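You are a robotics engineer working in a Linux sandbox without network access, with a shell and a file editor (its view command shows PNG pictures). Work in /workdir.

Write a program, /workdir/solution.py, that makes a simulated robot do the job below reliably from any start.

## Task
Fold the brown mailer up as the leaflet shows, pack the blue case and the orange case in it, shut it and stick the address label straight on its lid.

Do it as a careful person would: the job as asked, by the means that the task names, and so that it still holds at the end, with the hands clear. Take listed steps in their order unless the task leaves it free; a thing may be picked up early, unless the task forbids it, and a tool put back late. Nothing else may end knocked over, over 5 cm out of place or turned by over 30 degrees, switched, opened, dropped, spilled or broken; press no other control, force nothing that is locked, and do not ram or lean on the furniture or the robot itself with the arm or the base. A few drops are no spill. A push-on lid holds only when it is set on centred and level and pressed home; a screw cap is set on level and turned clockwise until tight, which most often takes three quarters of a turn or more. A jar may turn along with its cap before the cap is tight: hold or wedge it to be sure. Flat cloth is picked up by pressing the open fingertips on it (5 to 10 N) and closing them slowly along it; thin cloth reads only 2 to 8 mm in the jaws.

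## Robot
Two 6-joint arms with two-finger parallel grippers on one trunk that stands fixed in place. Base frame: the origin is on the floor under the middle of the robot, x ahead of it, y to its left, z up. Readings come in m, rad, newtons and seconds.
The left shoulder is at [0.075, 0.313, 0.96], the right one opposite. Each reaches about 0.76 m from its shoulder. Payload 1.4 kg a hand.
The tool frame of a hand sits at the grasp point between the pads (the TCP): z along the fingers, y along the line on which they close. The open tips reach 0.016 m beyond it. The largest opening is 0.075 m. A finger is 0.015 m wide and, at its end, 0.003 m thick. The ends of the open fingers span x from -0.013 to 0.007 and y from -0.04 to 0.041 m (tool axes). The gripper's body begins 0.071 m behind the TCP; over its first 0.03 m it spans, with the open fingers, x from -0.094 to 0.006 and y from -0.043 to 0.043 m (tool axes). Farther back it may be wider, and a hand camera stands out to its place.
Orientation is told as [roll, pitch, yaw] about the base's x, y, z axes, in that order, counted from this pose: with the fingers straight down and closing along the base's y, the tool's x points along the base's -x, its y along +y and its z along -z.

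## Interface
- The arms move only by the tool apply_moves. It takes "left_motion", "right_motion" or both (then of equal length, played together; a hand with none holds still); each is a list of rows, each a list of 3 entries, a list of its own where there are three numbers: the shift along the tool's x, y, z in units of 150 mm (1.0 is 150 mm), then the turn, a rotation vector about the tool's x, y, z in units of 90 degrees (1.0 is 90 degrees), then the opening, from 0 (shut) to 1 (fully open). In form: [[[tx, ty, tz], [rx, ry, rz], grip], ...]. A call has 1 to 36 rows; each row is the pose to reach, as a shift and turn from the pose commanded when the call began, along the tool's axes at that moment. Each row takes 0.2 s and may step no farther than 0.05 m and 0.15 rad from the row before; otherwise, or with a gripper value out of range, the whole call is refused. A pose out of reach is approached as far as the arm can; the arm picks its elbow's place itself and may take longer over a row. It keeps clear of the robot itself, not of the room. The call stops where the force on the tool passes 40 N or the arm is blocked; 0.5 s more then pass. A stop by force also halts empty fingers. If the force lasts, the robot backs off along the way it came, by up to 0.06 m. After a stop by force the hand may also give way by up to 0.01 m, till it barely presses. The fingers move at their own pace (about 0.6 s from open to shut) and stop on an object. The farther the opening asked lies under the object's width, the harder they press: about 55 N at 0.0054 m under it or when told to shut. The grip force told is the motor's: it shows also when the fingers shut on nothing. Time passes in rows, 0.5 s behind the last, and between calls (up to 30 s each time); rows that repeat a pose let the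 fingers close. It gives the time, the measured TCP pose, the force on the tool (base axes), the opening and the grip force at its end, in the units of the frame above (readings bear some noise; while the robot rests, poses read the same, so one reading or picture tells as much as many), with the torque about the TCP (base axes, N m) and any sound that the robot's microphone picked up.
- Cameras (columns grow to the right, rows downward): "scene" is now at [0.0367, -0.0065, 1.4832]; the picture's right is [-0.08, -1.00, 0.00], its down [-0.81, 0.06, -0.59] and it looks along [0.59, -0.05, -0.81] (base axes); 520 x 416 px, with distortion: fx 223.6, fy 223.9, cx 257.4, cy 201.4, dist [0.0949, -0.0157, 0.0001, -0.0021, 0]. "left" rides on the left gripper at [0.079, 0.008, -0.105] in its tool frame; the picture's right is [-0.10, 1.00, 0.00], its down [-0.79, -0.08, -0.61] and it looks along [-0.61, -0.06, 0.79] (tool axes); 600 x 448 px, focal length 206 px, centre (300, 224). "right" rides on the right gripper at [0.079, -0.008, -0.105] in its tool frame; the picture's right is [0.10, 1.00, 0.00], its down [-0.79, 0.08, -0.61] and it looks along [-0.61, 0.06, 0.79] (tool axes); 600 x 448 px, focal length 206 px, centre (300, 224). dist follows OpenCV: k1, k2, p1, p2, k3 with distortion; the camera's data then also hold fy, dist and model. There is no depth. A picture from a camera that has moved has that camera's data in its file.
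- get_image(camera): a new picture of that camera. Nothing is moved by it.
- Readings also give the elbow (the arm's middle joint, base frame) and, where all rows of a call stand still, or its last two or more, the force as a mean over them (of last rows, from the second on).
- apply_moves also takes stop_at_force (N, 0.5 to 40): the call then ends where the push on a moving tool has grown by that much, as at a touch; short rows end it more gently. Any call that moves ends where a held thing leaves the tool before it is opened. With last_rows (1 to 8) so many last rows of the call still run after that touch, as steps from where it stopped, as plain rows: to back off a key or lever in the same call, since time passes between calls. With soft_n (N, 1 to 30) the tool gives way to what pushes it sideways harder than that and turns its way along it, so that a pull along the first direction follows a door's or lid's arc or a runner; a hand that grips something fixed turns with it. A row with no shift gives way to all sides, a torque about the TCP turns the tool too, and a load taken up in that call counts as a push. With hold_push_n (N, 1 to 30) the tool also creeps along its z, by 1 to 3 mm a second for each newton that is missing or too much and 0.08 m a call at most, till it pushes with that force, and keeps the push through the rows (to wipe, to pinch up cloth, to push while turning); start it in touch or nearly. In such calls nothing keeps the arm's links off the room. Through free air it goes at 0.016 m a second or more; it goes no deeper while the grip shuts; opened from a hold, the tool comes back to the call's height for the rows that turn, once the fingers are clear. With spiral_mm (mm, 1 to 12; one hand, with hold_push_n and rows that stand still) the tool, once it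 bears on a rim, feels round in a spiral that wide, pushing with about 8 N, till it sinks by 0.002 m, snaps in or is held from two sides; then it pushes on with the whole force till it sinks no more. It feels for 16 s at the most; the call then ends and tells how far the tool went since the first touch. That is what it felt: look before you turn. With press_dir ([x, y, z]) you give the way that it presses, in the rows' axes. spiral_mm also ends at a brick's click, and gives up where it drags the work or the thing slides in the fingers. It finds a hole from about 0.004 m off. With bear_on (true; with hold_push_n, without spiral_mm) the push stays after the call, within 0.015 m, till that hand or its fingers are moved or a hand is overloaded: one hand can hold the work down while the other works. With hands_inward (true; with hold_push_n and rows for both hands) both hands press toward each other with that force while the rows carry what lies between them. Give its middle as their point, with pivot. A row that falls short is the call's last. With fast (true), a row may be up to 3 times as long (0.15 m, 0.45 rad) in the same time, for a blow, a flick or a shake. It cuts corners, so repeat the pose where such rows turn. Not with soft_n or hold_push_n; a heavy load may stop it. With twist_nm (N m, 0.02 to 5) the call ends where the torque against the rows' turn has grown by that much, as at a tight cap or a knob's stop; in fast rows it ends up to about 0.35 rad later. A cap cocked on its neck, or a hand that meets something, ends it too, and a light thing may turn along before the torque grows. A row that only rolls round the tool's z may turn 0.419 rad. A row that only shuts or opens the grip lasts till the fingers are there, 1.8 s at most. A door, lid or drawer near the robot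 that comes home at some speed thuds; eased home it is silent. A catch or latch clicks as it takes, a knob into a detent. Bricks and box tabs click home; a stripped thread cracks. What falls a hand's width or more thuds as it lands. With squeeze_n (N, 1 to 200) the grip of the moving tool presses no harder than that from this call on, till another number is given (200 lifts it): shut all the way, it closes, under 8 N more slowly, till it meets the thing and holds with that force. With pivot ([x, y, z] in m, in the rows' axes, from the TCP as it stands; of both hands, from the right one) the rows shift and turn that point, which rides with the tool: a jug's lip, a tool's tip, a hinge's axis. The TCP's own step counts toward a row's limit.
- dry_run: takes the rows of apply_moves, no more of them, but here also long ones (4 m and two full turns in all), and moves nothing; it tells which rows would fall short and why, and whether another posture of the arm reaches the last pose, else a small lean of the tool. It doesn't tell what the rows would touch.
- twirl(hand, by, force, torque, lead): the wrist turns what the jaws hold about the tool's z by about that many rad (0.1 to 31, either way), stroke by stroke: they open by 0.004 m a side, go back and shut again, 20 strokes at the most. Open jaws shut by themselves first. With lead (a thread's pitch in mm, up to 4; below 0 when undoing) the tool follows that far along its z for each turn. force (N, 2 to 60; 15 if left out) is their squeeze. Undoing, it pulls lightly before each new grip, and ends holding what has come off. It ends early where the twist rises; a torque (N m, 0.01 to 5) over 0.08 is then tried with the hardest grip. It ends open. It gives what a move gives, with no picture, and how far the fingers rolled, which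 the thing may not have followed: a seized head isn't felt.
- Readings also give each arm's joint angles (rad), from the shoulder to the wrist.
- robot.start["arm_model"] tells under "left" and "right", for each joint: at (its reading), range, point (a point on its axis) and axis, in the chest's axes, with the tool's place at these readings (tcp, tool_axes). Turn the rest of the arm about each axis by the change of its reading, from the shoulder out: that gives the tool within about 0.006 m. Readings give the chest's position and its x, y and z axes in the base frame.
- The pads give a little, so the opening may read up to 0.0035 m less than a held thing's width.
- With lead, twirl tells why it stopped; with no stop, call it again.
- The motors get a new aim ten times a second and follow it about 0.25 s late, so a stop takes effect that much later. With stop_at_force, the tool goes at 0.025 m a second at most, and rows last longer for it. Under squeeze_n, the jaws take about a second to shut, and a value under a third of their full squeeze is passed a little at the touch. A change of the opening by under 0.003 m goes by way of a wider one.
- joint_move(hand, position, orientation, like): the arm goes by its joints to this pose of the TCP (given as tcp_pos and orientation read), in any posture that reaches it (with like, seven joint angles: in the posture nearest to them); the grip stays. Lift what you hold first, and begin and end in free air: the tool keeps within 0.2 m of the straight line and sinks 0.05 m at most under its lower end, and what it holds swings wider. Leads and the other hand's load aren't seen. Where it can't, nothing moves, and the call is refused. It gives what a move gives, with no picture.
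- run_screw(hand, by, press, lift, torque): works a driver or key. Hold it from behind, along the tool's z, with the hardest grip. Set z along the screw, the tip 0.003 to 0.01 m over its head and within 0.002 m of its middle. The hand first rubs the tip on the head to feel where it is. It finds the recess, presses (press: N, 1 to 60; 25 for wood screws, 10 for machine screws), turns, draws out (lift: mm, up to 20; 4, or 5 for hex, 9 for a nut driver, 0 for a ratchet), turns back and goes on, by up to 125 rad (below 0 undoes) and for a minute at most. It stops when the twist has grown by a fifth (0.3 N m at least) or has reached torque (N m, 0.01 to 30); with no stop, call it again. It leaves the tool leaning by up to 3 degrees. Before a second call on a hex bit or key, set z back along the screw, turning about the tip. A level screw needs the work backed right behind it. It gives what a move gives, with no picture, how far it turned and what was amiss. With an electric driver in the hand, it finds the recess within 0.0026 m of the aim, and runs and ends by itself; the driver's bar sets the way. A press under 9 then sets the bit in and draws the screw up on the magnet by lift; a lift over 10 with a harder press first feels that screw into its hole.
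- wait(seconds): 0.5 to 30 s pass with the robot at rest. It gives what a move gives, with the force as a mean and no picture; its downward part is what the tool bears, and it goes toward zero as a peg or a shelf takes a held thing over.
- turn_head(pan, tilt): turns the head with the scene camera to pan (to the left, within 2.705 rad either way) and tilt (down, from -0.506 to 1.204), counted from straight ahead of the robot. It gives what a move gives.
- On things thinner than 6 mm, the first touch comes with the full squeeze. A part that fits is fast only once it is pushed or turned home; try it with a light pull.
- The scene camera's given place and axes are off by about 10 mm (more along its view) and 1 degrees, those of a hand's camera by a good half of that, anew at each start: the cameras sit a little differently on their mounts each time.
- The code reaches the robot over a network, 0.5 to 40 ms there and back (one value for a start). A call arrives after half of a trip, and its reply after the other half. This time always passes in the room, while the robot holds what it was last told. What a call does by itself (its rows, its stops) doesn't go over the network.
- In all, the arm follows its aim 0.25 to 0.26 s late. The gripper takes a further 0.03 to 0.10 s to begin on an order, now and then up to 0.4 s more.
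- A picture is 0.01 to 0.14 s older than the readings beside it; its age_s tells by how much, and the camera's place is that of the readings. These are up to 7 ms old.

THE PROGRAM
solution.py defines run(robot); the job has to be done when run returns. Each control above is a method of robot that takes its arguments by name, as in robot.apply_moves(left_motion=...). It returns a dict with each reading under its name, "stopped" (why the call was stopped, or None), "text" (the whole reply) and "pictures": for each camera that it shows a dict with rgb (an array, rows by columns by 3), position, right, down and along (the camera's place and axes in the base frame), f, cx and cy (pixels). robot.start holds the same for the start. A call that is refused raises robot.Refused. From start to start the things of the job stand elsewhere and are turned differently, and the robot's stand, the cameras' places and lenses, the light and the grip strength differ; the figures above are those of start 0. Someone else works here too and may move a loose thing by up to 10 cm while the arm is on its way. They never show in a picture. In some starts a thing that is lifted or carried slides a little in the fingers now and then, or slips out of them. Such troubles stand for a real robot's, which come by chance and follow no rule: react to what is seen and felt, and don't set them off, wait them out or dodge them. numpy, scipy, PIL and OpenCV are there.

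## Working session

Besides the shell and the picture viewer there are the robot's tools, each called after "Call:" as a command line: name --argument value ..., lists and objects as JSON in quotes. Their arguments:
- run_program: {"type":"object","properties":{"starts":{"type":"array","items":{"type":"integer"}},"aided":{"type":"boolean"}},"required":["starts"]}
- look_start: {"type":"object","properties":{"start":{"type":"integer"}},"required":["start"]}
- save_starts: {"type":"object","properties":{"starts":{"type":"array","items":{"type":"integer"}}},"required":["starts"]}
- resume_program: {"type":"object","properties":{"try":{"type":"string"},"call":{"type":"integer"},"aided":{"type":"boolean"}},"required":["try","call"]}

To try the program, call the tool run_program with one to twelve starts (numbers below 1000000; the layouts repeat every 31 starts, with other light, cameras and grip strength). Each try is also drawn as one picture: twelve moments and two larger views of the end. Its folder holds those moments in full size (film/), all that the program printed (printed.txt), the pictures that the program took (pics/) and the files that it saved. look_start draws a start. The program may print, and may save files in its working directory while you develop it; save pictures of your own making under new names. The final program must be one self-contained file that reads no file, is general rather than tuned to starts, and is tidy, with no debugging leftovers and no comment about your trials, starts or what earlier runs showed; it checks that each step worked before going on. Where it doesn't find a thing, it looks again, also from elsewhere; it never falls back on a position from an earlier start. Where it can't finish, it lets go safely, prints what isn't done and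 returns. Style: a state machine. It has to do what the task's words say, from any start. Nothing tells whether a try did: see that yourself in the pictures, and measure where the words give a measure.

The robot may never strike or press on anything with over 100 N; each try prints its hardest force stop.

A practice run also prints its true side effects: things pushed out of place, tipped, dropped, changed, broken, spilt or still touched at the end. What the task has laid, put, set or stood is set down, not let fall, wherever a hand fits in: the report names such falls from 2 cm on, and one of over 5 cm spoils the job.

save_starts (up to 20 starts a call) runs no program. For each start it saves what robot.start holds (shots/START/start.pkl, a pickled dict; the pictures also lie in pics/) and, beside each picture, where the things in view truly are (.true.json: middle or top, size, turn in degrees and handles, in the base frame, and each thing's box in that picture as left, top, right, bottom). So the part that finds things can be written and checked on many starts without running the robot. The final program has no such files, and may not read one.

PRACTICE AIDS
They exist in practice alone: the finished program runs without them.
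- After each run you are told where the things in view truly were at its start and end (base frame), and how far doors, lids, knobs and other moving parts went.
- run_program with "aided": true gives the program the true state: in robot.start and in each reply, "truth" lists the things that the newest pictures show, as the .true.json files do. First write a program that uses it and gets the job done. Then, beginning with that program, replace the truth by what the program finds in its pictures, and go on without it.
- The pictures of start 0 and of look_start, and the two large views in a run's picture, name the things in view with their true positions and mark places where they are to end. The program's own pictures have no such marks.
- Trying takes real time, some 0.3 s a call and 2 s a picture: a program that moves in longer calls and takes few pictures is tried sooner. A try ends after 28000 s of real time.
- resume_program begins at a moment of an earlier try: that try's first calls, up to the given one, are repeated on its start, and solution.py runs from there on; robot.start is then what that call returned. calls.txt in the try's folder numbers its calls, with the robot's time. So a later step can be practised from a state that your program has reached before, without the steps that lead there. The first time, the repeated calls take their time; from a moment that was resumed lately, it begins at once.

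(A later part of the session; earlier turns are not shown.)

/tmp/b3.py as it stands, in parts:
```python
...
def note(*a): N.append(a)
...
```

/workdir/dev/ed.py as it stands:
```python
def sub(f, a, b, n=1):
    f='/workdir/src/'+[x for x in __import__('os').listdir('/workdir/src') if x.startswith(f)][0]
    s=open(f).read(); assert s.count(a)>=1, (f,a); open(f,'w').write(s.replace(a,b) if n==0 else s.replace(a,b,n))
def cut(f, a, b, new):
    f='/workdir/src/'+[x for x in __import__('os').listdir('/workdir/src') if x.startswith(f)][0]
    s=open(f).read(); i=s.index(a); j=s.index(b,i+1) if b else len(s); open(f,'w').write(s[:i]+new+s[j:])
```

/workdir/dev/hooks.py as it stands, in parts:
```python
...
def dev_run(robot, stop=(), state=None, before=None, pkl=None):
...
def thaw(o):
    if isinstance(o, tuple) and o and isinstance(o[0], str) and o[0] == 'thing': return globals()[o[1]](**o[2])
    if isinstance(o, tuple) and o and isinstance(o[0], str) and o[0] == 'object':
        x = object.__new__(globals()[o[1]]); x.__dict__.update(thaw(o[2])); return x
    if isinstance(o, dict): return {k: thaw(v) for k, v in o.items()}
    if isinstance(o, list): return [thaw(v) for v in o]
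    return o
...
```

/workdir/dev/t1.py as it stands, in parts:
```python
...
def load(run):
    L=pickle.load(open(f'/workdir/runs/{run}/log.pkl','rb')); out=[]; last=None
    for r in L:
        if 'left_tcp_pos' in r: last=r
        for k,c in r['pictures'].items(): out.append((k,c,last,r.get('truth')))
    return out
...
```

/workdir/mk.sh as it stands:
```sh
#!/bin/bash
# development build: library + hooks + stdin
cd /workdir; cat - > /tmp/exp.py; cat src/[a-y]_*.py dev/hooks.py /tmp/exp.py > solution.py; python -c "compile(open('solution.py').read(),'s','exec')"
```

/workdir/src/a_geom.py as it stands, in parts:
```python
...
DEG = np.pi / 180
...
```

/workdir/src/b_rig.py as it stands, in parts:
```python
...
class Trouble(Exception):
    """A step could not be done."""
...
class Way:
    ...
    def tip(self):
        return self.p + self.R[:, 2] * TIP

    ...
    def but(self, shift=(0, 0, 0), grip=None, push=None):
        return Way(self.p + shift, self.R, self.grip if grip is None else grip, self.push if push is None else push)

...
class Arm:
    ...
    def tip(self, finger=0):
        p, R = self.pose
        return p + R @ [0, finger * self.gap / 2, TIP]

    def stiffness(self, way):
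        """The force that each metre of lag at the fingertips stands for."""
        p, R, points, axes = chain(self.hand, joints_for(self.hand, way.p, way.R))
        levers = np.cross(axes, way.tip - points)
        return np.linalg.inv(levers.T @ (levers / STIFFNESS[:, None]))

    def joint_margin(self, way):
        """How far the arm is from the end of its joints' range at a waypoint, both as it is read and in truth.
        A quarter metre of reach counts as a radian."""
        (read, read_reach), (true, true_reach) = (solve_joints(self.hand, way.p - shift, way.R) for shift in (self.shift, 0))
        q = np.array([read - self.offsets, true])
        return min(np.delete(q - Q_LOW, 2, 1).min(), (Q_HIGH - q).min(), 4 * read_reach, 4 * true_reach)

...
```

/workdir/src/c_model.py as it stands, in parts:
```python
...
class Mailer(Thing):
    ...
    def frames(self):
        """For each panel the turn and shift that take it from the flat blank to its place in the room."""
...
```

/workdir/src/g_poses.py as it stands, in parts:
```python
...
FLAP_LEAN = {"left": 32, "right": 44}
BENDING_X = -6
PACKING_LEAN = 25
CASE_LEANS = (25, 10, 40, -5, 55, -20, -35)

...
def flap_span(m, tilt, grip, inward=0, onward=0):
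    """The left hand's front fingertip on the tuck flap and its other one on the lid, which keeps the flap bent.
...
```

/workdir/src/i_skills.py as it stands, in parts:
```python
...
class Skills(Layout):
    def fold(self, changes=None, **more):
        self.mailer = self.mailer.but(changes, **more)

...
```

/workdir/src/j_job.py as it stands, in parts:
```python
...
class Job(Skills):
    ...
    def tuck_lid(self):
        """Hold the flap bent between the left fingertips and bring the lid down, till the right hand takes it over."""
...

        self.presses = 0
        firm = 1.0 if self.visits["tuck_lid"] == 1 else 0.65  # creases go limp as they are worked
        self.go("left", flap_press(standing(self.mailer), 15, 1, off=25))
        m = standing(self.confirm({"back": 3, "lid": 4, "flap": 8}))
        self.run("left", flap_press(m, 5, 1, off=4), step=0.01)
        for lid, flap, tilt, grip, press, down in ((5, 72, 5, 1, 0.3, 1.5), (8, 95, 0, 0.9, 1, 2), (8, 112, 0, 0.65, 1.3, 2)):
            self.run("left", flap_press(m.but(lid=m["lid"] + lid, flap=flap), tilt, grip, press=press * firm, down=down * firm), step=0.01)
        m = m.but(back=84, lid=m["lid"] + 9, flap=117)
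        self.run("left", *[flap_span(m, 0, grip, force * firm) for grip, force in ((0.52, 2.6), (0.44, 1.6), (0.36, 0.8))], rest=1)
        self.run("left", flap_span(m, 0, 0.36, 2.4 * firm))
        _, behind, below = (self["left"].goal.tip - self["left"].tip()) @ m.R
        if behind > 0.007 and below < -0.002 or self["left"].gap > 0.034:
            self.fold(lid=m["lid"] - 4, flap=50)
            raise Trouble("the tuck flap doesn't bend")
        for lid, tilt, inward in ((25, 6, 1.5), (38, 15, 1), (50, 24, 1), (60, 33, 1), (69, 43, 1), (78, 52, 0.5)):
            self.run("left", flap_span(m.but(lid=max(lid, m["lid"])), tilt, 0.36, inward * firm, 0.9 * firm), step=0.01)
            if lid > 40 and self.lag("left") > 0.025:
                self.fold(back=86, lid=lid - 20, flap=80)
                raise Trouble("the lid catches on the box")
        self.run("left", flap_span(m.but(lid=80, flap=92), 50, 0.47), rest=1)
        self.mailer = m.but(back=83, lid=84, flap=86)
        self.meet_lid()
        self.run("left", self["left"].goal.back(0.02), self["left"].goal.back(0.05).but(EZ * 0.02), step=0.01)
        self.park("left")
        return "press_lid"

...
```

```bash
cd /workdir; cat dev/lib.py | head -30; cat > /tmp/k.py <<'E'
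exec(open('/workdir/dev/lib.py').read())
import pickle
d=thaw(pickle.load(open('/workdir/runs/112_start35/at_tuck_lid.pkl','rb')))
arm=d['arms']['left']; m=d['mailer'].but(back=84,lid=9,flap=117)
np.set_printoptions(precision=2,suppress=True)
for lid,tilt,inw,lag,T in ((9,0,2.4,(-1,-2,-4),93),(25,6,1.5,(2,5,4),100),(38,15,1,(3,8,9),107),(50,24,1,(5,8,12),117),(60,33,1,(5,7,12),128),(69,43,1,(4,4,7),143),(78,52,.5,(6,1,8),153)):
    w=flap_span(m.but(lid=lid),tilt,0.36,inw,0.9*(lid>9))
    K=m.R.T@arm.stiffness(w)@m.R
    F=w.push@m.R-K@np.array(lag)/1000
    a=(T-90)*DEG
    print(lid,'C mm/N',np.linalg.inv(K).ravel()*1000,'F',F,'tang %.1f rad %.1f'%(-F[1]*np.cos(a)-F[2]*np.sin(a), F[1]*np.sin(a)-F[2]*np.cos(a)))
E
python /tmp/k.py
```

```text
import sys,os,glob,pickle,json,time
exec(compile(''.join(open(f).read() for f in sorted(glob.glob('/workdir/src/[a-y]_*.py')))+open('/workdir/dev/hooks.py').read().replace("open('log.txt', 'a')","sys.stdout"),'lib','exec'))
def overlay(view,things,scale=1,crop=None):
    im=cv2.resize(np.uint8(np.clip(view.rgb[...,::-1]*(0.7+0.3*view.open[...,None]),0,255)),None,fx=scale,fy=scale,interpolation=cv2.INTER_CUBIC); U=[]
    for t,col in things:
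        i,p,n=skyline(view,t,rim_of(t)); u=(view.project(carried(t.slabs(),i,p))+.5)*scale-.5 if len(i) else []; U+=list(u)
        for q in u: cv2.circle(im,tuple(np.int32(q*8)),5,col,-1,cv2.LINE_AA,3)
    if crop and U:
        U=np.array(U); c=(U.min(0)+U.max(0))/2; s=max(np.ptp(U[:,0])/crop[0],np.ptp(U[:,1])/crop[1])*1.25; s=max(s,.6)
        im=cv2.warpAffine(im,np.array([[1/s,0,crop[0]/2-c[0]/s],[0,1/s,crop[1]/2-c[1]/s]]),crop,flags=cv2.INTER_AREA)
    elif crop: im=cv2.resize(im,crop)
    return im
def sheet(ims,n=5,f='/workdir/my/a.png',names=None):
    ims=[i.copy() for i in ims]
    for i,t in zip(ims,names or []): cv2.putText(i,str(t),(3,14),0,.45,(0,255,0),1)
    while len(ims)%n: ims.append(ims[0]*0)
    cv2.imwrite(f,np.vstack([np.hstack(ims[i:i+n]) for i in range(0,len(ims),n)]))
def rundir(n): return sorted(glob.glob('/workdir/runs/%03d_*'%n[0]+str(n[1]) if isinstance(n,tuple) else '/workdir/runs/%03d_*'%n))[0]
def load_views(d):
    out=[]
    with open(d+'/views.pkl','rb') as f:
        while True:
            try: r=pickle.load(f)
            except EOFError: return out
            v=object.__new__(View); v.__dict__.update(r['view']); v.rgb=np.float32(cv2.imdecode(v.rgb,-1)); v.open=np.float32(cv2.imdecode(v.open,-1)); r['view']=v; out.append(r)
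def load_cell(path,cls=None):
    c=object.__new__(cls or globals().get('Job',Cell)); c.__dict__.update(thaw(pickle.load(open(path,'rb')))); return c
9 C mm/N [5.51 0.09 2.42 0.09 7.3  1.94 2.42 1.94 4.44] F [-0.28  0.12 -1.34] tang -0.1 rad 1.3
25 C mm/N [5.6  0.24 2.77 0.24 7.2  2.56 2.77 2.56 4.6 ] F [-0.06 -0.86 -2.27] tang 1.2 rad 2.1
38 C mm/N [5.8  0.23 3.21 0.23 6.78 3.26 3.21 3.26 5.13] F [ 0.57 -0.5  -3.26] tang 1.4 rad 3.0
50 C mm/N [5.99 0.1  3.55 0.1  6.12 3.7  3.55 3.7  5.73] F [ 0.91  0.51 -4.3 ] tang 1.5 rad 4.1
60 C mm/N [ 6.13 -0.15  3.72 -0.15  5.32  3.81  3.72  3.81  6.29] F [ 1.16  1.3  -4.53] tang 1.8 rad 4.4
69 C mm/N [ 6.18 -0.5   3.65 -0.5   4.4   3.59  3.65  3.59  6.71] F [-0.25  0.13 -1.97] tang 1.5 rad 1.3
78 C mm/N [ 6.12 -0.84  3.33 -0.84  3.62  3.13  3.33  3.13  6.83] F [ 0.41  1.85 -3.14] tang 2.0 rad 3.1
```

```bash
cd /workdir; cat > /tmp/e.py <<'E'
exec(open('/workdir/dev/ed.py').read())
cut('j', '''        m = m.but(back=84, lid=m["lid"] + 9, flap=117)''', '''        self.mailer = m.but(back=83, lid=84, flap=86)''', '''        m = m.but(back=84, lid=m["lid"] + 9, flap=112)
        self.run("left", *[flap_span(m, 0, grip, force * firm) for grip, force in ((0.55, 2.8), (0.47, 2.4), (FORK, 2))], rest=1)
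        _, behind, below = (self["left"].goal.tip - self["left"].tip()) @ m.R
        if behind > 0.007 and below < -0.002 or self["left"].gap > 0.037:
            self.fold(lid=m["lid"] - 4, flap=50)
            raise Trouble("the tuck flap doesn't bend")
        inward = 1.5
        for back, lid, tilt in ((87, 18, 5), (89, 27, 11), (90, 36, 18), (90, 45, 25), (90, 54, 33), (90, 63, 43), (90, 71, 52)):
            m = m.but(back=back, lid=max(lid, m["lid"]))
            self.run("left", flap_span(m, tilt, FORK, inward, 1.3 * firm), step=0.01)
            if lid > 40 and self.lag("left") > 0.025:
                self.fold(back=86, lid=lid - 15, flap=80)
                raise Trouble("the lid catches on the box")
            bearing = -self["left"].exerted() @ m.frames["lid"][0][:, 1]
            note("   inward %.1f bearing %.1f" % (inward, bearing))  #DEV
            inward = np.clip(inward + 0.7 * (1.8 * firm - bearing), -1.5, 2.5)
        self.run("left", flap_span(m.but(lid=74, flap=92), 50, 0.48, 0, 0.5), rest=1)
''')
sub('b', '''    def joint_margin(self, way):''', '''    def exerted(self):
        """The force at the fingertips, going by their lag."""
        return self.goal.push + self.stiffness(self.goal) @ (self.goal.tip - self.tip())

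    def joint_margin(self, way):''')
sub('g', "BENDING_X = -6\n", "BENDING_X = -6\nFORK = 0.41\n")
E
python /tmp/e.py; sed -n '/def tuck_lid/,/def meet_lid/p' src/j_job.py; ./mk.sh <<'E'
def run(robot): dev_run(robot, stop=['check_lid'])
E
```

```text
    def tuck_lid(self):
        """Hold the flap bent between the left fingertips and bring the lid down, till the right hand takes it over."""
        def standing(m):
            return m.but(back=83, lid=max(0, m["back"] + m["lid"] - 83), flap=56)

        self.presses = 0
        firm = 1.0 if self.visits["tuck_lid"] == 1 else 0.65  # creases go limp as they are worked
        self.go("left", flap_press(standing(self.mailer), 15, 1, off=25))
        m = standing(self.confirm({"back": 3, "lid": 4, "flap": 8}))
        self.run("left", flap_press(m, 5, 1, off=4), step=0.01)
        for lid, flap, tilt, grip, press, down in ((5, 72, 5, 1, 0.3, 1.5), (8, 95, 0, 0.9, 1, 2), (8, 112, 0, 0.65, 1.3, 2)):
            self.run("left", flap_press(m.but(lid=m["lid"] + lid, flap=flap), tilt, grip, press=press * firm, down=down * firm), step=0.01)
        m = m.but(back=84, lid=m["lid"] + 9, flap=112)
        self.run("left", *[flap_span(m, 0, grip, force * firm) for grip, force in ((0.55, 2.8), (0.47, 2.4), (FORK, 2))], rest=1)
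        _, behind, below = (self["left"].goal.tip - self["left"].tip()) @ m.R
        if behind > 0.007 and below < -0.002 or self["left"].gap > 0.037:
            self.fold(lid=m["lid"] - 4, flap=50)
            raise Trouble("the tuck flap doesn't bend")
        inward = 1.5
        for back, lid, tilt in ((87, 18, 5), (89, 27, 11), (90, 36, 18), (90, 45, 25), (90, 54, 33), (90, 63, 43), (90, 71, 52)):
            m = m.but(back=back, lid=max(lid, m["lid"]))
            self.run("left", flap_span(m, tilt, FORK, inward, 1.3 * firm), step=0.01)
            if lid > 40 and self.lag("left") > 0.025:
                self.fold(back=86, lid=lid - 15, flap=80)
                raise Trouble("the lid catches on the box")
            bearing = -self["left"].exerted() @ m.frames["lid"][0][:, 1]
            note("   inward %.1f bearing %.1f" % (inward, bearing))  #DEV
            inward = np.clip(inward + 0.7 * (1.8 * firm - bearing), -1.5, 2.5)
        self.run("left", flap_span(m.but(lid=74, flap=92), 50, 0.48, 0, 0.5), rest=1)
        self.mailer = m.but(back=83, lid=84, flap=86)
        self.meet_lid()
        self.run("left", self["left"].goal.back(0.02), self["left"].goal.back(0.05).but(EZ * 0.02), step=0.01)
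        self.park("left")
        return "press_lid"

    def meet_lid(self):
```

Call:
resume_program --try "112_start35" --call 368 --aided true

```text
start 35: the program ran to its end; ended at 711 s after 25 calls; force stops 0; side effects: none; picture: runs/115_start35/film.png
truly, at the start (base frame, m): brown mailer middle [0.353, 0.104, 0.741], turned -111.0 degrees; blue case middle [0.313, 0.351, 0.748], turned -69.0 degrees; brown mailer inside top [0.356, 0.102, 0.743], turned -111.0 degrees; orange case middle [0.542, 0.278, 0.748], turned -74.0 degrees; address label middle [0.406, -0.263, 0.815], turned -56.0 degrees; brown mailer right front ear middle [0.246, 0.036, 0.741], turned to -0.0 degrees (shut 90.0, open 0.0); brown mailer right wall top middle [0.302, -0.029, 0.741], turned to -0.0 degrees (shut 90.0, open 0.0); brown mailer right outer wall middle [0.313, 0.0, 0.741], turned to -0.0 degrees (shut 90.0, open 0.0); brown mailer right inner wall middle [0.291, -0.057, 0.741], turned to -0.0 degrees (shut 90.0, open 0.0); brown mailer right back ear middle [0.387, -0.018, 0.741], turned to 0.0 degrees (shut 90.0, open 0.0); brown mailer front wall middle [0.281, 0.131, 0.741], turned to 0.0 degrees (shut 90.0, open 0.0); brown mailer back wall middle [0.425, 0.076, 0.741], turned to -0.0 degrees (shut 90.0, open 0.0); brown mailer left front ear middle [0.318, 0.225, 0.741], turned to -0.0 degrees (shut 90.0, open 0.0); brown mailer right lid wing middle [0.462, -0.037, 0.741], turned to 0.0 degrees (shut 90.0, open 0.0); brown mailer left inner wall middle [0.414, 0.264, 0.741], turned to -0.0 degrees (shut 90.0, open 0.0); brown mailer left wall top middle [0.403, 0.236, 0.741], turned to -0.0 degrees (shut 90.0, open 0.0)
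truly, at the end (base frame, m): brown mailer middle [0.454, 0.069, 0.741], turned -76.0 degrees; blue case middle [0.446, 0.095, 0.751], turned -72.0 degrees; brown mailer inside top [0.458, 0.07, 0.743], turned -76.0 degrees; orange case middle [0.464, 0.041, 0.751], turned -73.0 degrees; address label middle [0.406, -0.263, 0.815], turned -56.0 degrees; yellow lead middle [0.313, 0.562, 0.743]; green lead middle [0.397, 0.562, 0.743]; label feeder middle [0.446, -0.237, 0.777], turned -56.0 degrees; green knurled adaptor middle [0.46, -0.625, 0.767], turned -90.0 degrees; brown mailer left wall top middle [0.434, 0.147, 0.797], turned to 80.7 degrees (shut 90.0, open 0.0); yellow plug middle [0.29, 0.688, 0.747], turned 5.0 degrees; yellow plug middle [0.336, 0.688, 0.747], turned 1.0 degrees; brown mailer left front ear middle [0.403, 0.139, 0.77], turned to 89.8 degrees (shut 90.0, open 0.0); green plug middle [0.374, 0.688, 0.747], turned 177.0 degrees; brown mailer left outer wall middle [0.434, 0.15, 0.769], turned to 89.6 degrees (shut 90.0, open 0.0); brown mailer left inner wall middle [0.435, 0.143, 0.771], turned to 98.5 degrees (shut 90.0, open 0.0)
truly, parts that move: brown mailer right front ear turns from 90 (shut) to 0 (open) degrees: -0 at the start, -0 to 89.8 on the way, 89.8 at the end; brown mailer right wall top turns from 90 (shut) to 0 (open) degrees: -0 at the start, -0 to 80.6 on the way, 80.5 at the end; brown mailer right outer wall turns from 90 (shut) to 0 (open) degrees: -0 at the start, -0 to 89.6 on the way, 89.6 at the end; brown mailer right inner wall turns from 90 (shut) to 0 (open) degrees: -0 at the start, -0 to 98.6 on the way, 98.6 at the end; brown mailer right back ear turns from 90 (shut) to 0 (open) degrees: 0 at the start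, 0 to 89.4 on the way, 89.4 at the end; brown mailer front wall turns from 90 (shut) to 0 (open) degrees: 0 at the start, 0 to 81.6 on the way, 81.4 at the end; brown mailer back wall turns from 90 (shut) to 0 (open) degrees: -0 at the start, -0 to 91.4 on the way, 91.4 at the end; brown mailer left front ear turns from 90 (shut) to 0 (open) degrees: -0 at the start, -0 to 89.8 on the way, 89.8 at the end
```

```bash
cd /workdir; sed 's/ at <.*//' runs/115_start35/log.txt | cut -c1-130 | tail -n +5
```

```text
 664   .tuck_lid l(-10 81 180) lag(2 -0 -3) g74.8  | m 5 -2 -0 -0d
 665   .tuck_lid l(-12 64 166) lag(0 1 -5) g74.7 flap 76 lid 9 | m 5 -2 -0 -0d
 667   .tuck_lid l(-13 46 144) lag(-1 -5 -7) g67.7 back 86 flap 99 lid 13 | m 5 -2 -0 -0d
 668   .tuck_lid l(-12 42 139) lag(-0 -2 -2) g48.7 flap 114 | m 5 -2 -0 -0d
 669   .tuck_lid l(-13 33 134) lag(-1 -4 -6) g30.9 flap 121 lid 10 | m 5 -2 -0 -0d
 670   .tuck_lid l(-11 15 132) lag(1 -2 -1) g31.4 back 91 | m 5 -2 -0 -0d
 670    inward 1.5 bearing 1.3
 671   .tuck_lid l(-11 6 128) lag(1 4 3) g31.4 front 82 lid 18 | m 5 -2 -0 -0d
 671    inward 1.8 bearing 2.2
 672   .tuck_lid l(-10 -5 120) lag(2 4 6) g31.4 lid 27 | m 5 -2 -0 -0d
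 672    inward 1.5 bearing 2.9
 673   .tuck_lid l(-9 -16 109) lag(3 1 4) g30.9 flap 119 lid 40 | m 5 -2 -0 -0d
 673    inward 0.8 bearing 2.4
 674   .tuck_lid l(-9 -26 96) lag(3 -2 2) g31.4 flap 116 lid 52 | m 5 -1 -0 -0d
 674    inward 0.4 bearing 2.7
 675   .tuck_lid l(-10 -33 77) lag(2 -5 -5) g31.3 flap 110 lid 68 | m 5 -1 -0 -0d
 675    inward -0.3 bearing -1.5
 676   .tuck_lid l(-10 -35 68) lag(2 -3 -3) g30.5 lid 74 | m 5 -1 -0 -0d
 676    inward 2.0 bearing 2.0
 678   .tuck_lid l(-8 -39 72) lag(4 1 5) g35.0 flap 103 lid 71 | m 5 -1 -0 -0d
 682   .go r(45 -10 100) lag(-0 1 1) g0.1 rfe 90 ri 99 | m 5 -1 -0 -0d
 684   .meet_lid r(45 -17 75) lag(-0 -1 0) g0.1 lid 76 ro 90 | m 5 -1 -0 -0d
 686   .tuck_lid l(-41 -73 110) lag(-0 -2 -3) g35.2 flap 96 | m 5 -2 -0 1d
 691 STATE press_lid #387
 693   .press_lid r(46 -20 56) lag(1 -1 -0) g0.1 flap 88 lid 91 | m 5 -2 -0 1d
 694   .press_lid r(46 -28 56) lag(1 -1 -0) g0.1  | m 6 -6 -0 -1d
 706   .ease r(46 -23 58) lag(1 3 2) g0.1  | m 6 -6 -0 -1d
 707   .lift_off r(46 -26 107) lag(1 1 1) g0.1  | m 6 -6 -0 -1d
 711 STATE check_lid #393
 711 HALT
```

```bash
cd /workdir; cat > /tmp/e.py <<'E'
exec(open('/workdir/dev/ed.py').read())
sub('j', "(8, 112, 0, 0.65, 1.3, 2)", "(8, 110, 0, 0.65, 1.2, 1.9)")
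sub('j', "((0.55, 2.8), (0.47, 2.4), (FORK, 2))", "((0.55, 2.4), (0.47, 1.8), (FORK, 1.4))")
sub('j', "inward = np.clip(inward + 0.7 * (1.8 * firm - bearing), -1.5, 2.5)", "inward = np.clip(inward + 0.4 * (2.2 * firm - bearing), 0, 2.5)")
sub('j', "FORK, inward, 1.3 * firm), step=0.01)", "FORK, inward, firm * (1.3 - lid / 150)), step=0.01)")
E
python /tmp/e.py; ./mk.sh <<'E'
def run(robot): dev_run(robot, stop=['check_lid'])
E
```

```text
(no output)
```

Call:
resume_program --try "112_start35" --call 368 --aided true

```text
start 35: the program ran to its end; ended at 710 s after 25 calls; force stops 0; side effects: none; picture: runs/116_start35/film.png
truly, at the start (base frame, m): brown mailer middle [0.353, 0.104, 0.741], turned -111.0 degrees; blue case middle [0.313, 0.351, 0.748], turned -69.0 degrees; brown mailer inside top [0.356, 0.102, 0.743], turned -111.0 degrees; orange case middle [0.542, 0.278, 0.748], turned -74.0 degrees; address label middle [0.406, -0.263, 0.815], turned -56.0 degrees; brown mailer right front ear middle [0.246, 0.036, 0.741], turned to -0.0 degrees (shut 90.0, open 0.0); brown mailer right wall top middle [0.302, -0.029, 0.741], turned to -0.0 degrees (shut 90.0, open 0.0); brown mailer right outer wall middle [0.313, 0.0, 0.741], turned to -0.0 degrees (shut 90.0, open 0.0); brown mailer right inner wall middle [0.291, -0.057, 0.741], turned to -0.0 degrees (shut 90.0, open 0.0); brown mailer right back ear middle [0.387, -0.018, 0.741], turned to 0.0 degrees (shut 90.0, open 0.0); brown mailer front wall middle [0.281, 0.131, 0.741], turned to 0.0 degrees (shut 90.0, open 0.0); brown mailer back wall middle [0.425, 0.076, 0.741], turned to -0.0 degrees (shut 90.0, open 0.0); brown mailer left front ear middle [0.318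, 0.225, 0.741], turned to -0.0 degrees (shut 90.0, open 0.0); brown mailer right lid wing middle [0.462, -0.037, 0.741], turned to 0.0 degrees (shut 90.0, open 0.0); brown mailer left inner wall middle [0.414, 0.264, 0.741], turned to -0.0 degrees (shut 90.0, open 0.0); brown mailer left wall top middle [0.403, 0.236, 0.741], turned to -0.0 degrees (shut 90.0, open 0.0)
truly, at the end (base frame, m): brown mailer middle [0.455, 0.07, 0.741], turned -76.0 degrees; blue case middle [0.446, 0.096, 0.751], turned -72.0 degrees; brown mailer inside top [0.459, 0.071, 0.743], turned -76.0 degrees; orange case middle [0.465, 0.041, 0.751], turned -73.0 degrees; address label middle [0.406, -0.263, 0.815], turned -56.0 degrees; yellow lead middle [0.313, 0.562, 0.743]; green lead middle [0.397, 0.562, 0.743]; label feeder middle [0.446, -0.237, 0.777], turned -56.0 degrees; green knurled adaptor middle [0.46, -0.625, 0.767], turned -90.0 degrees; brown mailer left wall top middle [0.435, 0.148, 0.797], turned to 80.7 degrees (shut 90.0, open 0.0); yellow plug middle [0.29, 0.688, 0.747], turned 5.0 degrees; yellow plug middle [0.336, 0.688, 0.747], turned 1.0 degrees; brown mailer left front ear middle [0.404, 0.14, 0.77], turned to 89.8 degrees (shut 90.0, open 0.0); brown mailer left outer wall middle [0.435, 0.151, 0.769], turned to 89.6 degrees (shut 90.0, open 0.0); green plug middle [0.374, 0.688, 0.747], turned 177.0 degrees; brown mailer left inner wall middle [0.436, 0.144, 0.771], turned to 98.5 degrees (shut 90.0, open 0.0)
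truly, parts that move: brown mailer right front ear turns from 90 (shut) to 0 (open) degrees: -0 at the start, -0 to 89.8 on the way, 89.8 at the end; brown mailer right wall top turns from 90 (shut) to 0 (open) degrees: -0 at the start, -0 to 80.6 on the way, 80.5 at the end; brown mailer right outer wall turns from 90 (shut) to 0 (open) degrees: -0 at the start, -0 to 89.6 on the way, 89.6 at the end; brown mailer right inner wall turns from 90 (shut) to 0 (open) degrees: -0 at the start, -0 to 98.6 on the way, 98.6 at the end; brown mailer right back ear turns from 90 (shut) to 0 (open) degrees: 0 at the start, 0 to 89.4 on the way, 89.4 at the end; brown mailer front wall turns from 90 (shut) to 0 (open) degrees: 0 at the start, 0 to 81.6 on the way, 81.4 at the end; brown mailer back wall turns from 90 (shut) to 0 (open) degrees: -0 at the start, -0 to 91.4 on the way, 91.4 at the end; brown mailer left front ear turns from 90 (shut) to 0 (open) degrees: -0 at the start, -0 to 89.8 on the way, 89.8 at the end
```

```bash
cd /workdir; sed 's/ at <.*//' runs/116_start35/log.txt | cut -c1-130 | tail -n +5
./mk.sh <<'E'
def spoil(job):
    global flap_span
    keep = flap_span
    flap_span = lambda m, tilt, grip, inward=0, onward=0: keep(m, tilt, grip - 0.1, inward + 2.5, 0)
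    job.visits['tuck_lid'] += 1
    state = job.tuck_lid()
    flap_span = keep
    return state
def run(robot): dev_run(robot, stop=['take_label'], before=spoil)
E
```

```text
 664   .tuck_lid l(-11 81 180) lag(1 0 -3) g74.8  | m 5 -2 -0 -0d
 665   .tuck_lid l(-12 64 167) lag(-0 1 -4) g74.7 flap 74 lid 9 | m 5 -2 -0 -0d
 666   .tuck_lid l(-13 47 144) lag(-1 -5 -7) g67.7 back 86 flap 99 lid 12 | m 5 -2 -0 -0d
 668   .tuck_lid l(-12 41 140) lag(-0 -2 -1) g48.7 flap 112 | m 5 -2 -0 -0d
 669   .tuck_lid l(-13 33 137) lag(-1 -4 -3) g30.6 flap 118 lid 9 | m 5 -2 -0 -0d
 670   .tuck_lid l(-11 18 134) lag(1 0 1) g31.1 back 90 lid 12 | m 5 -2 -0 -0d
 670    inward 1.5 bearing 1.8
 671   .tuck_lid l(-11 7 130) lag(1 5 5) g30.7 back 91 front 82 lid 17 | m 5 -2 -0 -0d
 671    inward 1.7 bearing 2.8
 672   .tuck_lid l(-9 -3 122) lag(3 6 7) g31.0 lid 26 | m 5 -2 -0 -0d
 672    inward 1.4 bearing 2.6
 673   .tuck_lid l(-9 -14 111) lag(3 3 7) g31.0 lid 36 | m 5 -2 -0 -0d
 673    inward 1.3 bearing 3.2
 674   .tuck_lid l(-9 -22 100) lag(3 2 6) g31.0 lid 47 | m 5 -2 -0 -0d
 674    inward 0.9 bearing 3.5
 675   .tuck_lid l(-9 -30 81) lag(3 -2 -1) g31.1 lid 64 | m 5 -1 -0 -0d
 675    inward 0.4 bearing -1.5
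 676   .tuck_lid l(-9 -33 71) lag(3 -1 -0) g31.0 lid 71 | m 5 -1 -0 -0d
 676    inward 1.8 bearing 1.0
 677   .tuck_lid l(-7 -38 72) lag(5 1 5) g35.8 flap 104 | m 5 -0 -0 -0d
 681   .go r(46 -10 100) lag(1 1 1) g0.1 rfe 90 ri 99 | m 5 -0 -0 -0d
 683   .meet_lid r(45 -17 72) lag(0 -1 -2) g0.1 lid 78 ro 90 | m 5 -0 -0 -0d
 685   .tuck_lid l(-42 -74 110) lag(-1 -3 -4) g35.9 flap 95 | m 4 -1 -0 1d
 690 STATE press_lid #387
 692   .press_lid r(46 -19 56) lag(1 -0 -0) g0.1 flap 88 lid 91 | m 4 -1 -0 1d
 693   .press_lid r(46 -27 56) lag(1 0 -0) g0.1  | m 5 -4 -0 -1d
 705   .ease r(45 -25 59) lag(-0 2 2) g0.1  | m 5 -4 -0 -1d
 706   .lift_off r(47 -25 107) lag(2 2 1) g0.1  | m 5 -4 -0 -1d
 710 STATE check_lid #393
 710 HALT
```

Call:
resume_program --try "112_start35" --call 368 --aided true

```text
start 35: the program ran to its end; ended at 722 s after 30 calls; force stops 0; side effects: none; picture: runs/117_start35/film.png
truly, at the start (base frame, m): brown mailer middle [0.353, 0.104, 0.741], turned -111.0 degrees; blue case middle [0.313, 0.351, 0.748], turned -69.0 degrees; brown mailer inside top [0.356, 0.102, 0.743], turned -111.0 degrees; orange case middle [0.542, 0.278, 0.748], turned -74.0 degrees; address label middle [0.406, -0.263, 0.815], turned -56.0 degrees; brown mailer right front ear middle [0.246, 0.036, 0.741], turned to -0.0 degrees (shut 90.0, open 0.0); brown mailer right wall top middle [0.302, -0.029, 0.741], turned to -0.0 degrees (shut 90.0, open 0.0); brown mailer right outer wall middle [0.313, 0.0, 0.741], turned to -0.0 degrees (shut 90.0, open 0.0); brown mailer right inner wall middle [0.291, -0.057, 0.741], turned to -0.0 degrees (shut 90.0, open 0.0); brown mailer right back ear middle [0.387, -0.018, 0.741], turned to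 0.0 degrees (shut 90.0, open 0.0); brown mailer front wall middle [0.281, 0.131, 0.741], turned to 0.0 degrees (shut 90.0, open 0.0); brown mailer back wall middle [0.425, 0.076, 0.741], turned to -0.0 degrees (shut 90.0, open 0.0); brown mailer left front ear middle [0.318, 0.225, 0.741], turned to -0.0 degrees (shut 90.0, open 0.0); brown mailer right lid wing middle [0.462, -0.037, 0.741], turned to 0.0 degrees (shut 90.0, open 0.0); brown mailer left inner wall middle [0.414, 0.264, 0.741], turned to -0.0 degrees (shut 90.0, open 0.0); brown mailer left wall top middle [0.403, 0.236, 0.741], turned to -0.0 degrees (shut 90.0, open 0.0)
truly, at the end (base frame, m): brown mailer middle [0.46, 0.069, 0.741], turned -77.0 degrees; address label middle [0.406, -0.263, 0.815], turned -56.0 degrees; yellow lead middle [0.313, 0.562, 0.743]; green lead middle [0.397, 0.562, 0.743]; label feeder middle [0.446, -0.237, 0.777], turned -56.0 degrees; green knurled adaptor middle [0.46, -0.625, 0.767], turned -90.0 degrees; brown mailer left wall top middle [0.442, 0.147, 0.797], turned to 80.7 degrees (shut 90.0, open 0.0); yellow plug middle [0.336, 0.688, 0.747], turned 1.0 degrees; green plug middle [0.374, 0.688, 0.747], turned 177.0 degrees; brown mailer left front ear middle [0.411, 0.139, 0.77], turned to 89.8 degrees (shut 90.0, open 0.0); brown mailer left outer wall middle [0.441, 0.15, 0.769], turned to 89.6 degrees (shut 90.0, open 0.0); brown mailer left inner wall middle [0.443, 0.143, 0.771], turned to 98.5 degrees (shut 90.0, open 0.0); green plug middle [0.42, 0.688, 0.747], turned 1.0 degrees; fittings board middle [0.55, -0.655, 0.748], turned -90.0 degrees; brown mailer lid middle [0.46, 0.069, 0.794], turned to 91.4 degrees (shut 90.0, open 0.0); brown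 mailer front wall middle [0.408, 0.057, 0.768], turned to 81.6 degrees (shut 90.0, open 0.0)
truly, parts that move: brown mailer right front ear turns from 90 (shut) to 0 (open) degrees: -0 at the start, -0 to 89.8 on the way, 89.8 at the end; brown mailer right wall top turns from 90 (shut) to 0 (open) degrees: -0 at the start, -0 to 80.6 on the way, 80.5 at the end; brown mailer right outer wall turns from 90 (shut) to 0 (open) degrees: -0 at the start, -0 to 89.6 on the way, 89.6 at the end; brown mailer right inner wall turns from 90 (shut) to 0 (open) degrees: -0 at the start, -0 to 98.6 on the way, 98.6 at the end; brown mailer right back ear turns from 90 (shut) to 0 (open) degrees: 0 at the start, 0 to 89.4 on the way, 89.4 at the end; brown mailer front wall turns from 90 (shut) to 0 (open) degrees: 0 at the start, 0 to 81.6 on the way, 81.6 at the end; brown mailer back wall turns from 90 (shut) to 0 (open) degrees: -0 at the start, -0 to 91.4 on the way, 91.4 at the end; brown mailer left front ear turns from 90 (shut) to 0 (open) degrees: -0 at the start, -0 to 89.8 on the way, 89.8 at the end
```

```bash
cd /workdir; sed 's/ at <.*//' runs/117_start35/log.txt | grep -vE "press_on|  press 9|peer room|inward|\.ease|press_lid r" | cut -c1-130 | tail -n +14
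```

```text
 675   .tuck_lid l(-10 -13 116) lag(2 12 17) g23.6 lid 36 | m 5 -1 -0 -0d
 676   .tuck_lid l(-8 -22 101) lag(4 9 14) g23.6 lid 50 | m 7 0 -0 1d
 677   .tuck_lid l(-8 -28 87) lag(4 6 12) g23.6 lid 62 | m 7 1 -0 1d
 678   .tuck_lid l(-8 -33 83) lag(4 7 12) g28.9 flap 109 lid 65 | m 7 1 -0 1d
 682   .go r(46 -12 100) lag(1 -1 1) g0.2 rfe 90 ri 99 | m 7 1 -0 1d
 684   .meet_lid r(46 -16 73) lag(1 1 -1) g0.2 flap 96 lid 78 ro 90 | m 6 4 -0 -0d
 686   .tuck_lid l(-41 -75 115) lag(-1 -3 -2) g28.8  | m 6 4 -0 -0d
 691 STATE press_lid #388
 707   .lift_off r(46 -23 107) lag(1 4 1) g0.2  | m 8 0 -0 -2d
 711 STATE check_lid #394
 711   fit n433/0.91 m 4 -2 -0 -0d back 92(91)
 716   fit n198/0.80 m 0 -0 -2 -0d z 2() back 91(91) lid 88(91) flap 90(88)
 722 STATE take_label #398
 722 HALT
```

```bash
cd /workdir; sed 's/ at <.*//' runs/117_start35/log.txt | grep -E "tuck_lid" | cut -c1-110 | sed -n 4,9p
./mk.sh <<'E'
def spoil(job):
    global flap_span
    keep = flap_span
    flap_span = lambda m, tilt, grip, inward=0, onward=0: keep(m, tilt, grip - 0.15, inward + 4, onward)
    job.visits['tuck_lid'] += 1
    state = job.tuck_lid()
    flap_span = keep
    return state
def run(robot): dev_run(robot, stop=['take_label'], before=spoil)
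E
```

```text
 666   .tuck_lid l(-13 48 146) lag(-1 -3 -6) g67.7 back 85 flap 98 | m 5 -2 -0 -0d
 668   .tuck_lid l(-12 41 140) lag(-0 -2 -2) g49.0 flap 112 | m 5 -2 -0 -0d
 669   .tuck_lid l(-14 37 137) lag(-2 -4 -6) g23.6 flap 124 | m 5 -2 -0 -0d
 671   .tuck_lid l(-12 27 138) lag(0 7 0) g23.2 back 87 | m 5 -1 -0 -0d
 672   .tuck_lid l(-11 15 135) lag(1 10 5) g23.2 back 91 lid 13 | m 5 -1 -0 -0d
 673   .tuck_lid l(-11 5 131) lag(1 14 11) g23.9 front 82 lid 20 | m 5 -1 -0 -0d
```

Call:
resume_program --try "112_start35" --call 368 --aided true

```text
start 35: the program ran to its end; ended at 1236 s after 244 calls; force stops 0; side effects: none; picture: runs/118_start35/film.png
truly, at the start (base frame, m): brown mailer middle [0.353, 0.104, 0.741], turned -111.0 degrees; blue case middle [0.313, 0.351, 0.748], turned -69.0 degrees; brown mailer inside top [0.356, 0.102, 0.743], turned -111.0 degrees; orange case middle [0.542, 0.278, 0.748], turned -74.0 degrees; address label middle [0.406, -0.263, 0.815], turned -56.0 degrees; brown mailer right front ear middle [0.246, 0.036, 0.741], turned to -0.0 degrees (shut 90.0, open 0.0); brown mailer right wall top middle [0.302, -0.029, 0.741], turned to -0.0 degrees (shut 90.0, open 0.0); brown mailer right outer wall middle [0.313, 0.0, 0.741], turned to -0.0 degrees (shut 90.0, open 0.0); brown mailer right inner wall middle [0.291, -0.057, 0.741], turned to -0.0 degrees (shut 90.0, open 0.0); brown mailer right back ear middle [0.387, -0.018, 0.741], turned to 0.0 degrees (shut 90.0, open 0.0); brown mailer front wall middle [0.281, 0.131, 0.741], turned to 0.0 degrees (shut 90.0, open 0.0); brown mailer back wall middle [0.425, 0.076, 0.741], turned to -0.0 degrees (shut 90.0, open 0.0); brown mailer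 left front ear middle [0.318, 0.225, 0.741], turned to -0.0 degrees (shut 90.0, open 0.0); brown mailer right lid wing middle [0.462, -0.037, 0.741], turned to 0.0 degrees (shut 90.0, open 0.0); brown mailer left inner wall middle [0.414, 0.264, 0.741], turned to -0.0 degrees (shut 90.0, open 0.0); brown mailer left wall top middle [0.403, 0.236, 0.741], turned to -0.0 degrees (shut 90.0, open 0.0)
truly, at the end (base frame, m): brown mailer middle [0.463, 0.057, 0.741], turned -80.0 degrees; brown mailer inside top [0.467, 0.058, 0.743], turned -80.0 degrees; orange case middle [0.471, 0.028, 0.751], turned -77.0 degrees; address label middle [0.406, -0.263, 0.815], turned -56.0 degrees; yellow lead middle [0.313, 0.562, 0.743]; green lead middle [0.397, 0.562, 0.743]; label feeder middle [0.446, -0.237, 0.777], turned -56.0 degrees; green knurled adaptor middle [0.46, -0.625, 0.767], turned -90.0 degrees; yellow plug middle [0.29, 0.688, 0.747], turned 5.0 degrees; yellow plug middle [0.336, 0.688, 0.747], turned 1.0 degrees; brown mailer left wall top middle [0.45, 0.136, 0.797], turned to 80.5 degrees (shut 90.0, open 0.0); green plug middle [0.374, 0.688, 0.747], turned 177.0 degrees; brown mailer left front ear middle [0.418, 0.131, 0.77], turned to 89.8 degrees (shut 90.0, open 0.0); green plug middle [0.42, 0.688, 0.747], turned 1.0 degrees; brown mailer left outer wall middle [0.449, 0.14, 0.769], turned to 89.6 degrees (shut 90.0, open 0.0); brown mailer left lid wing middle [0.45, 0.126, 0.783], turned to 96.5 degrees (shut 90.0, open 0.0)
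truly, parts that move: brown mailer right front ear turns from 90 (shut) to 0 (open) degrees: -0 at the start, -0 to 89.8 on the way, 89.8 at the end; brown mailer right wall top turns from 90 (shut) to 0 (open) degrees: -0 at the start, -0 to 80.6 on the way, 80.2 at the end; brown mailer right outer wall turns from 90 (shut) to 0 (open) degrees: -0 at the start, -0 to 89.6 on the way, 89.6 at the end; brown mailer right inner wall turns from 90 (shut) to 0 (open) degrees: -0 at the start, -0 to 98.9 on the way, 98.9 at the end; brown mailer right back ear turns from 90 (shut) to 0 (open) degrees: 0 at the start, 0 to 89.4 on the way, 89.4 at the end; brown mailer front wall turns from 90 (shut) to 0 (open) degrees: 0 at the start, 0 to 81.8 on the way, 81.5 at the end; brown mailer back wall turns from 90 (shut) to 0 (open) degrees: -0 at the start, -0 to 91.4 on the way, 91.2 at the end; brown mailer left front ear turns from 90 (shut) to 0 (open) degrees: -0 at the start, -0 to 90 on the way, 89.8 at the end
```

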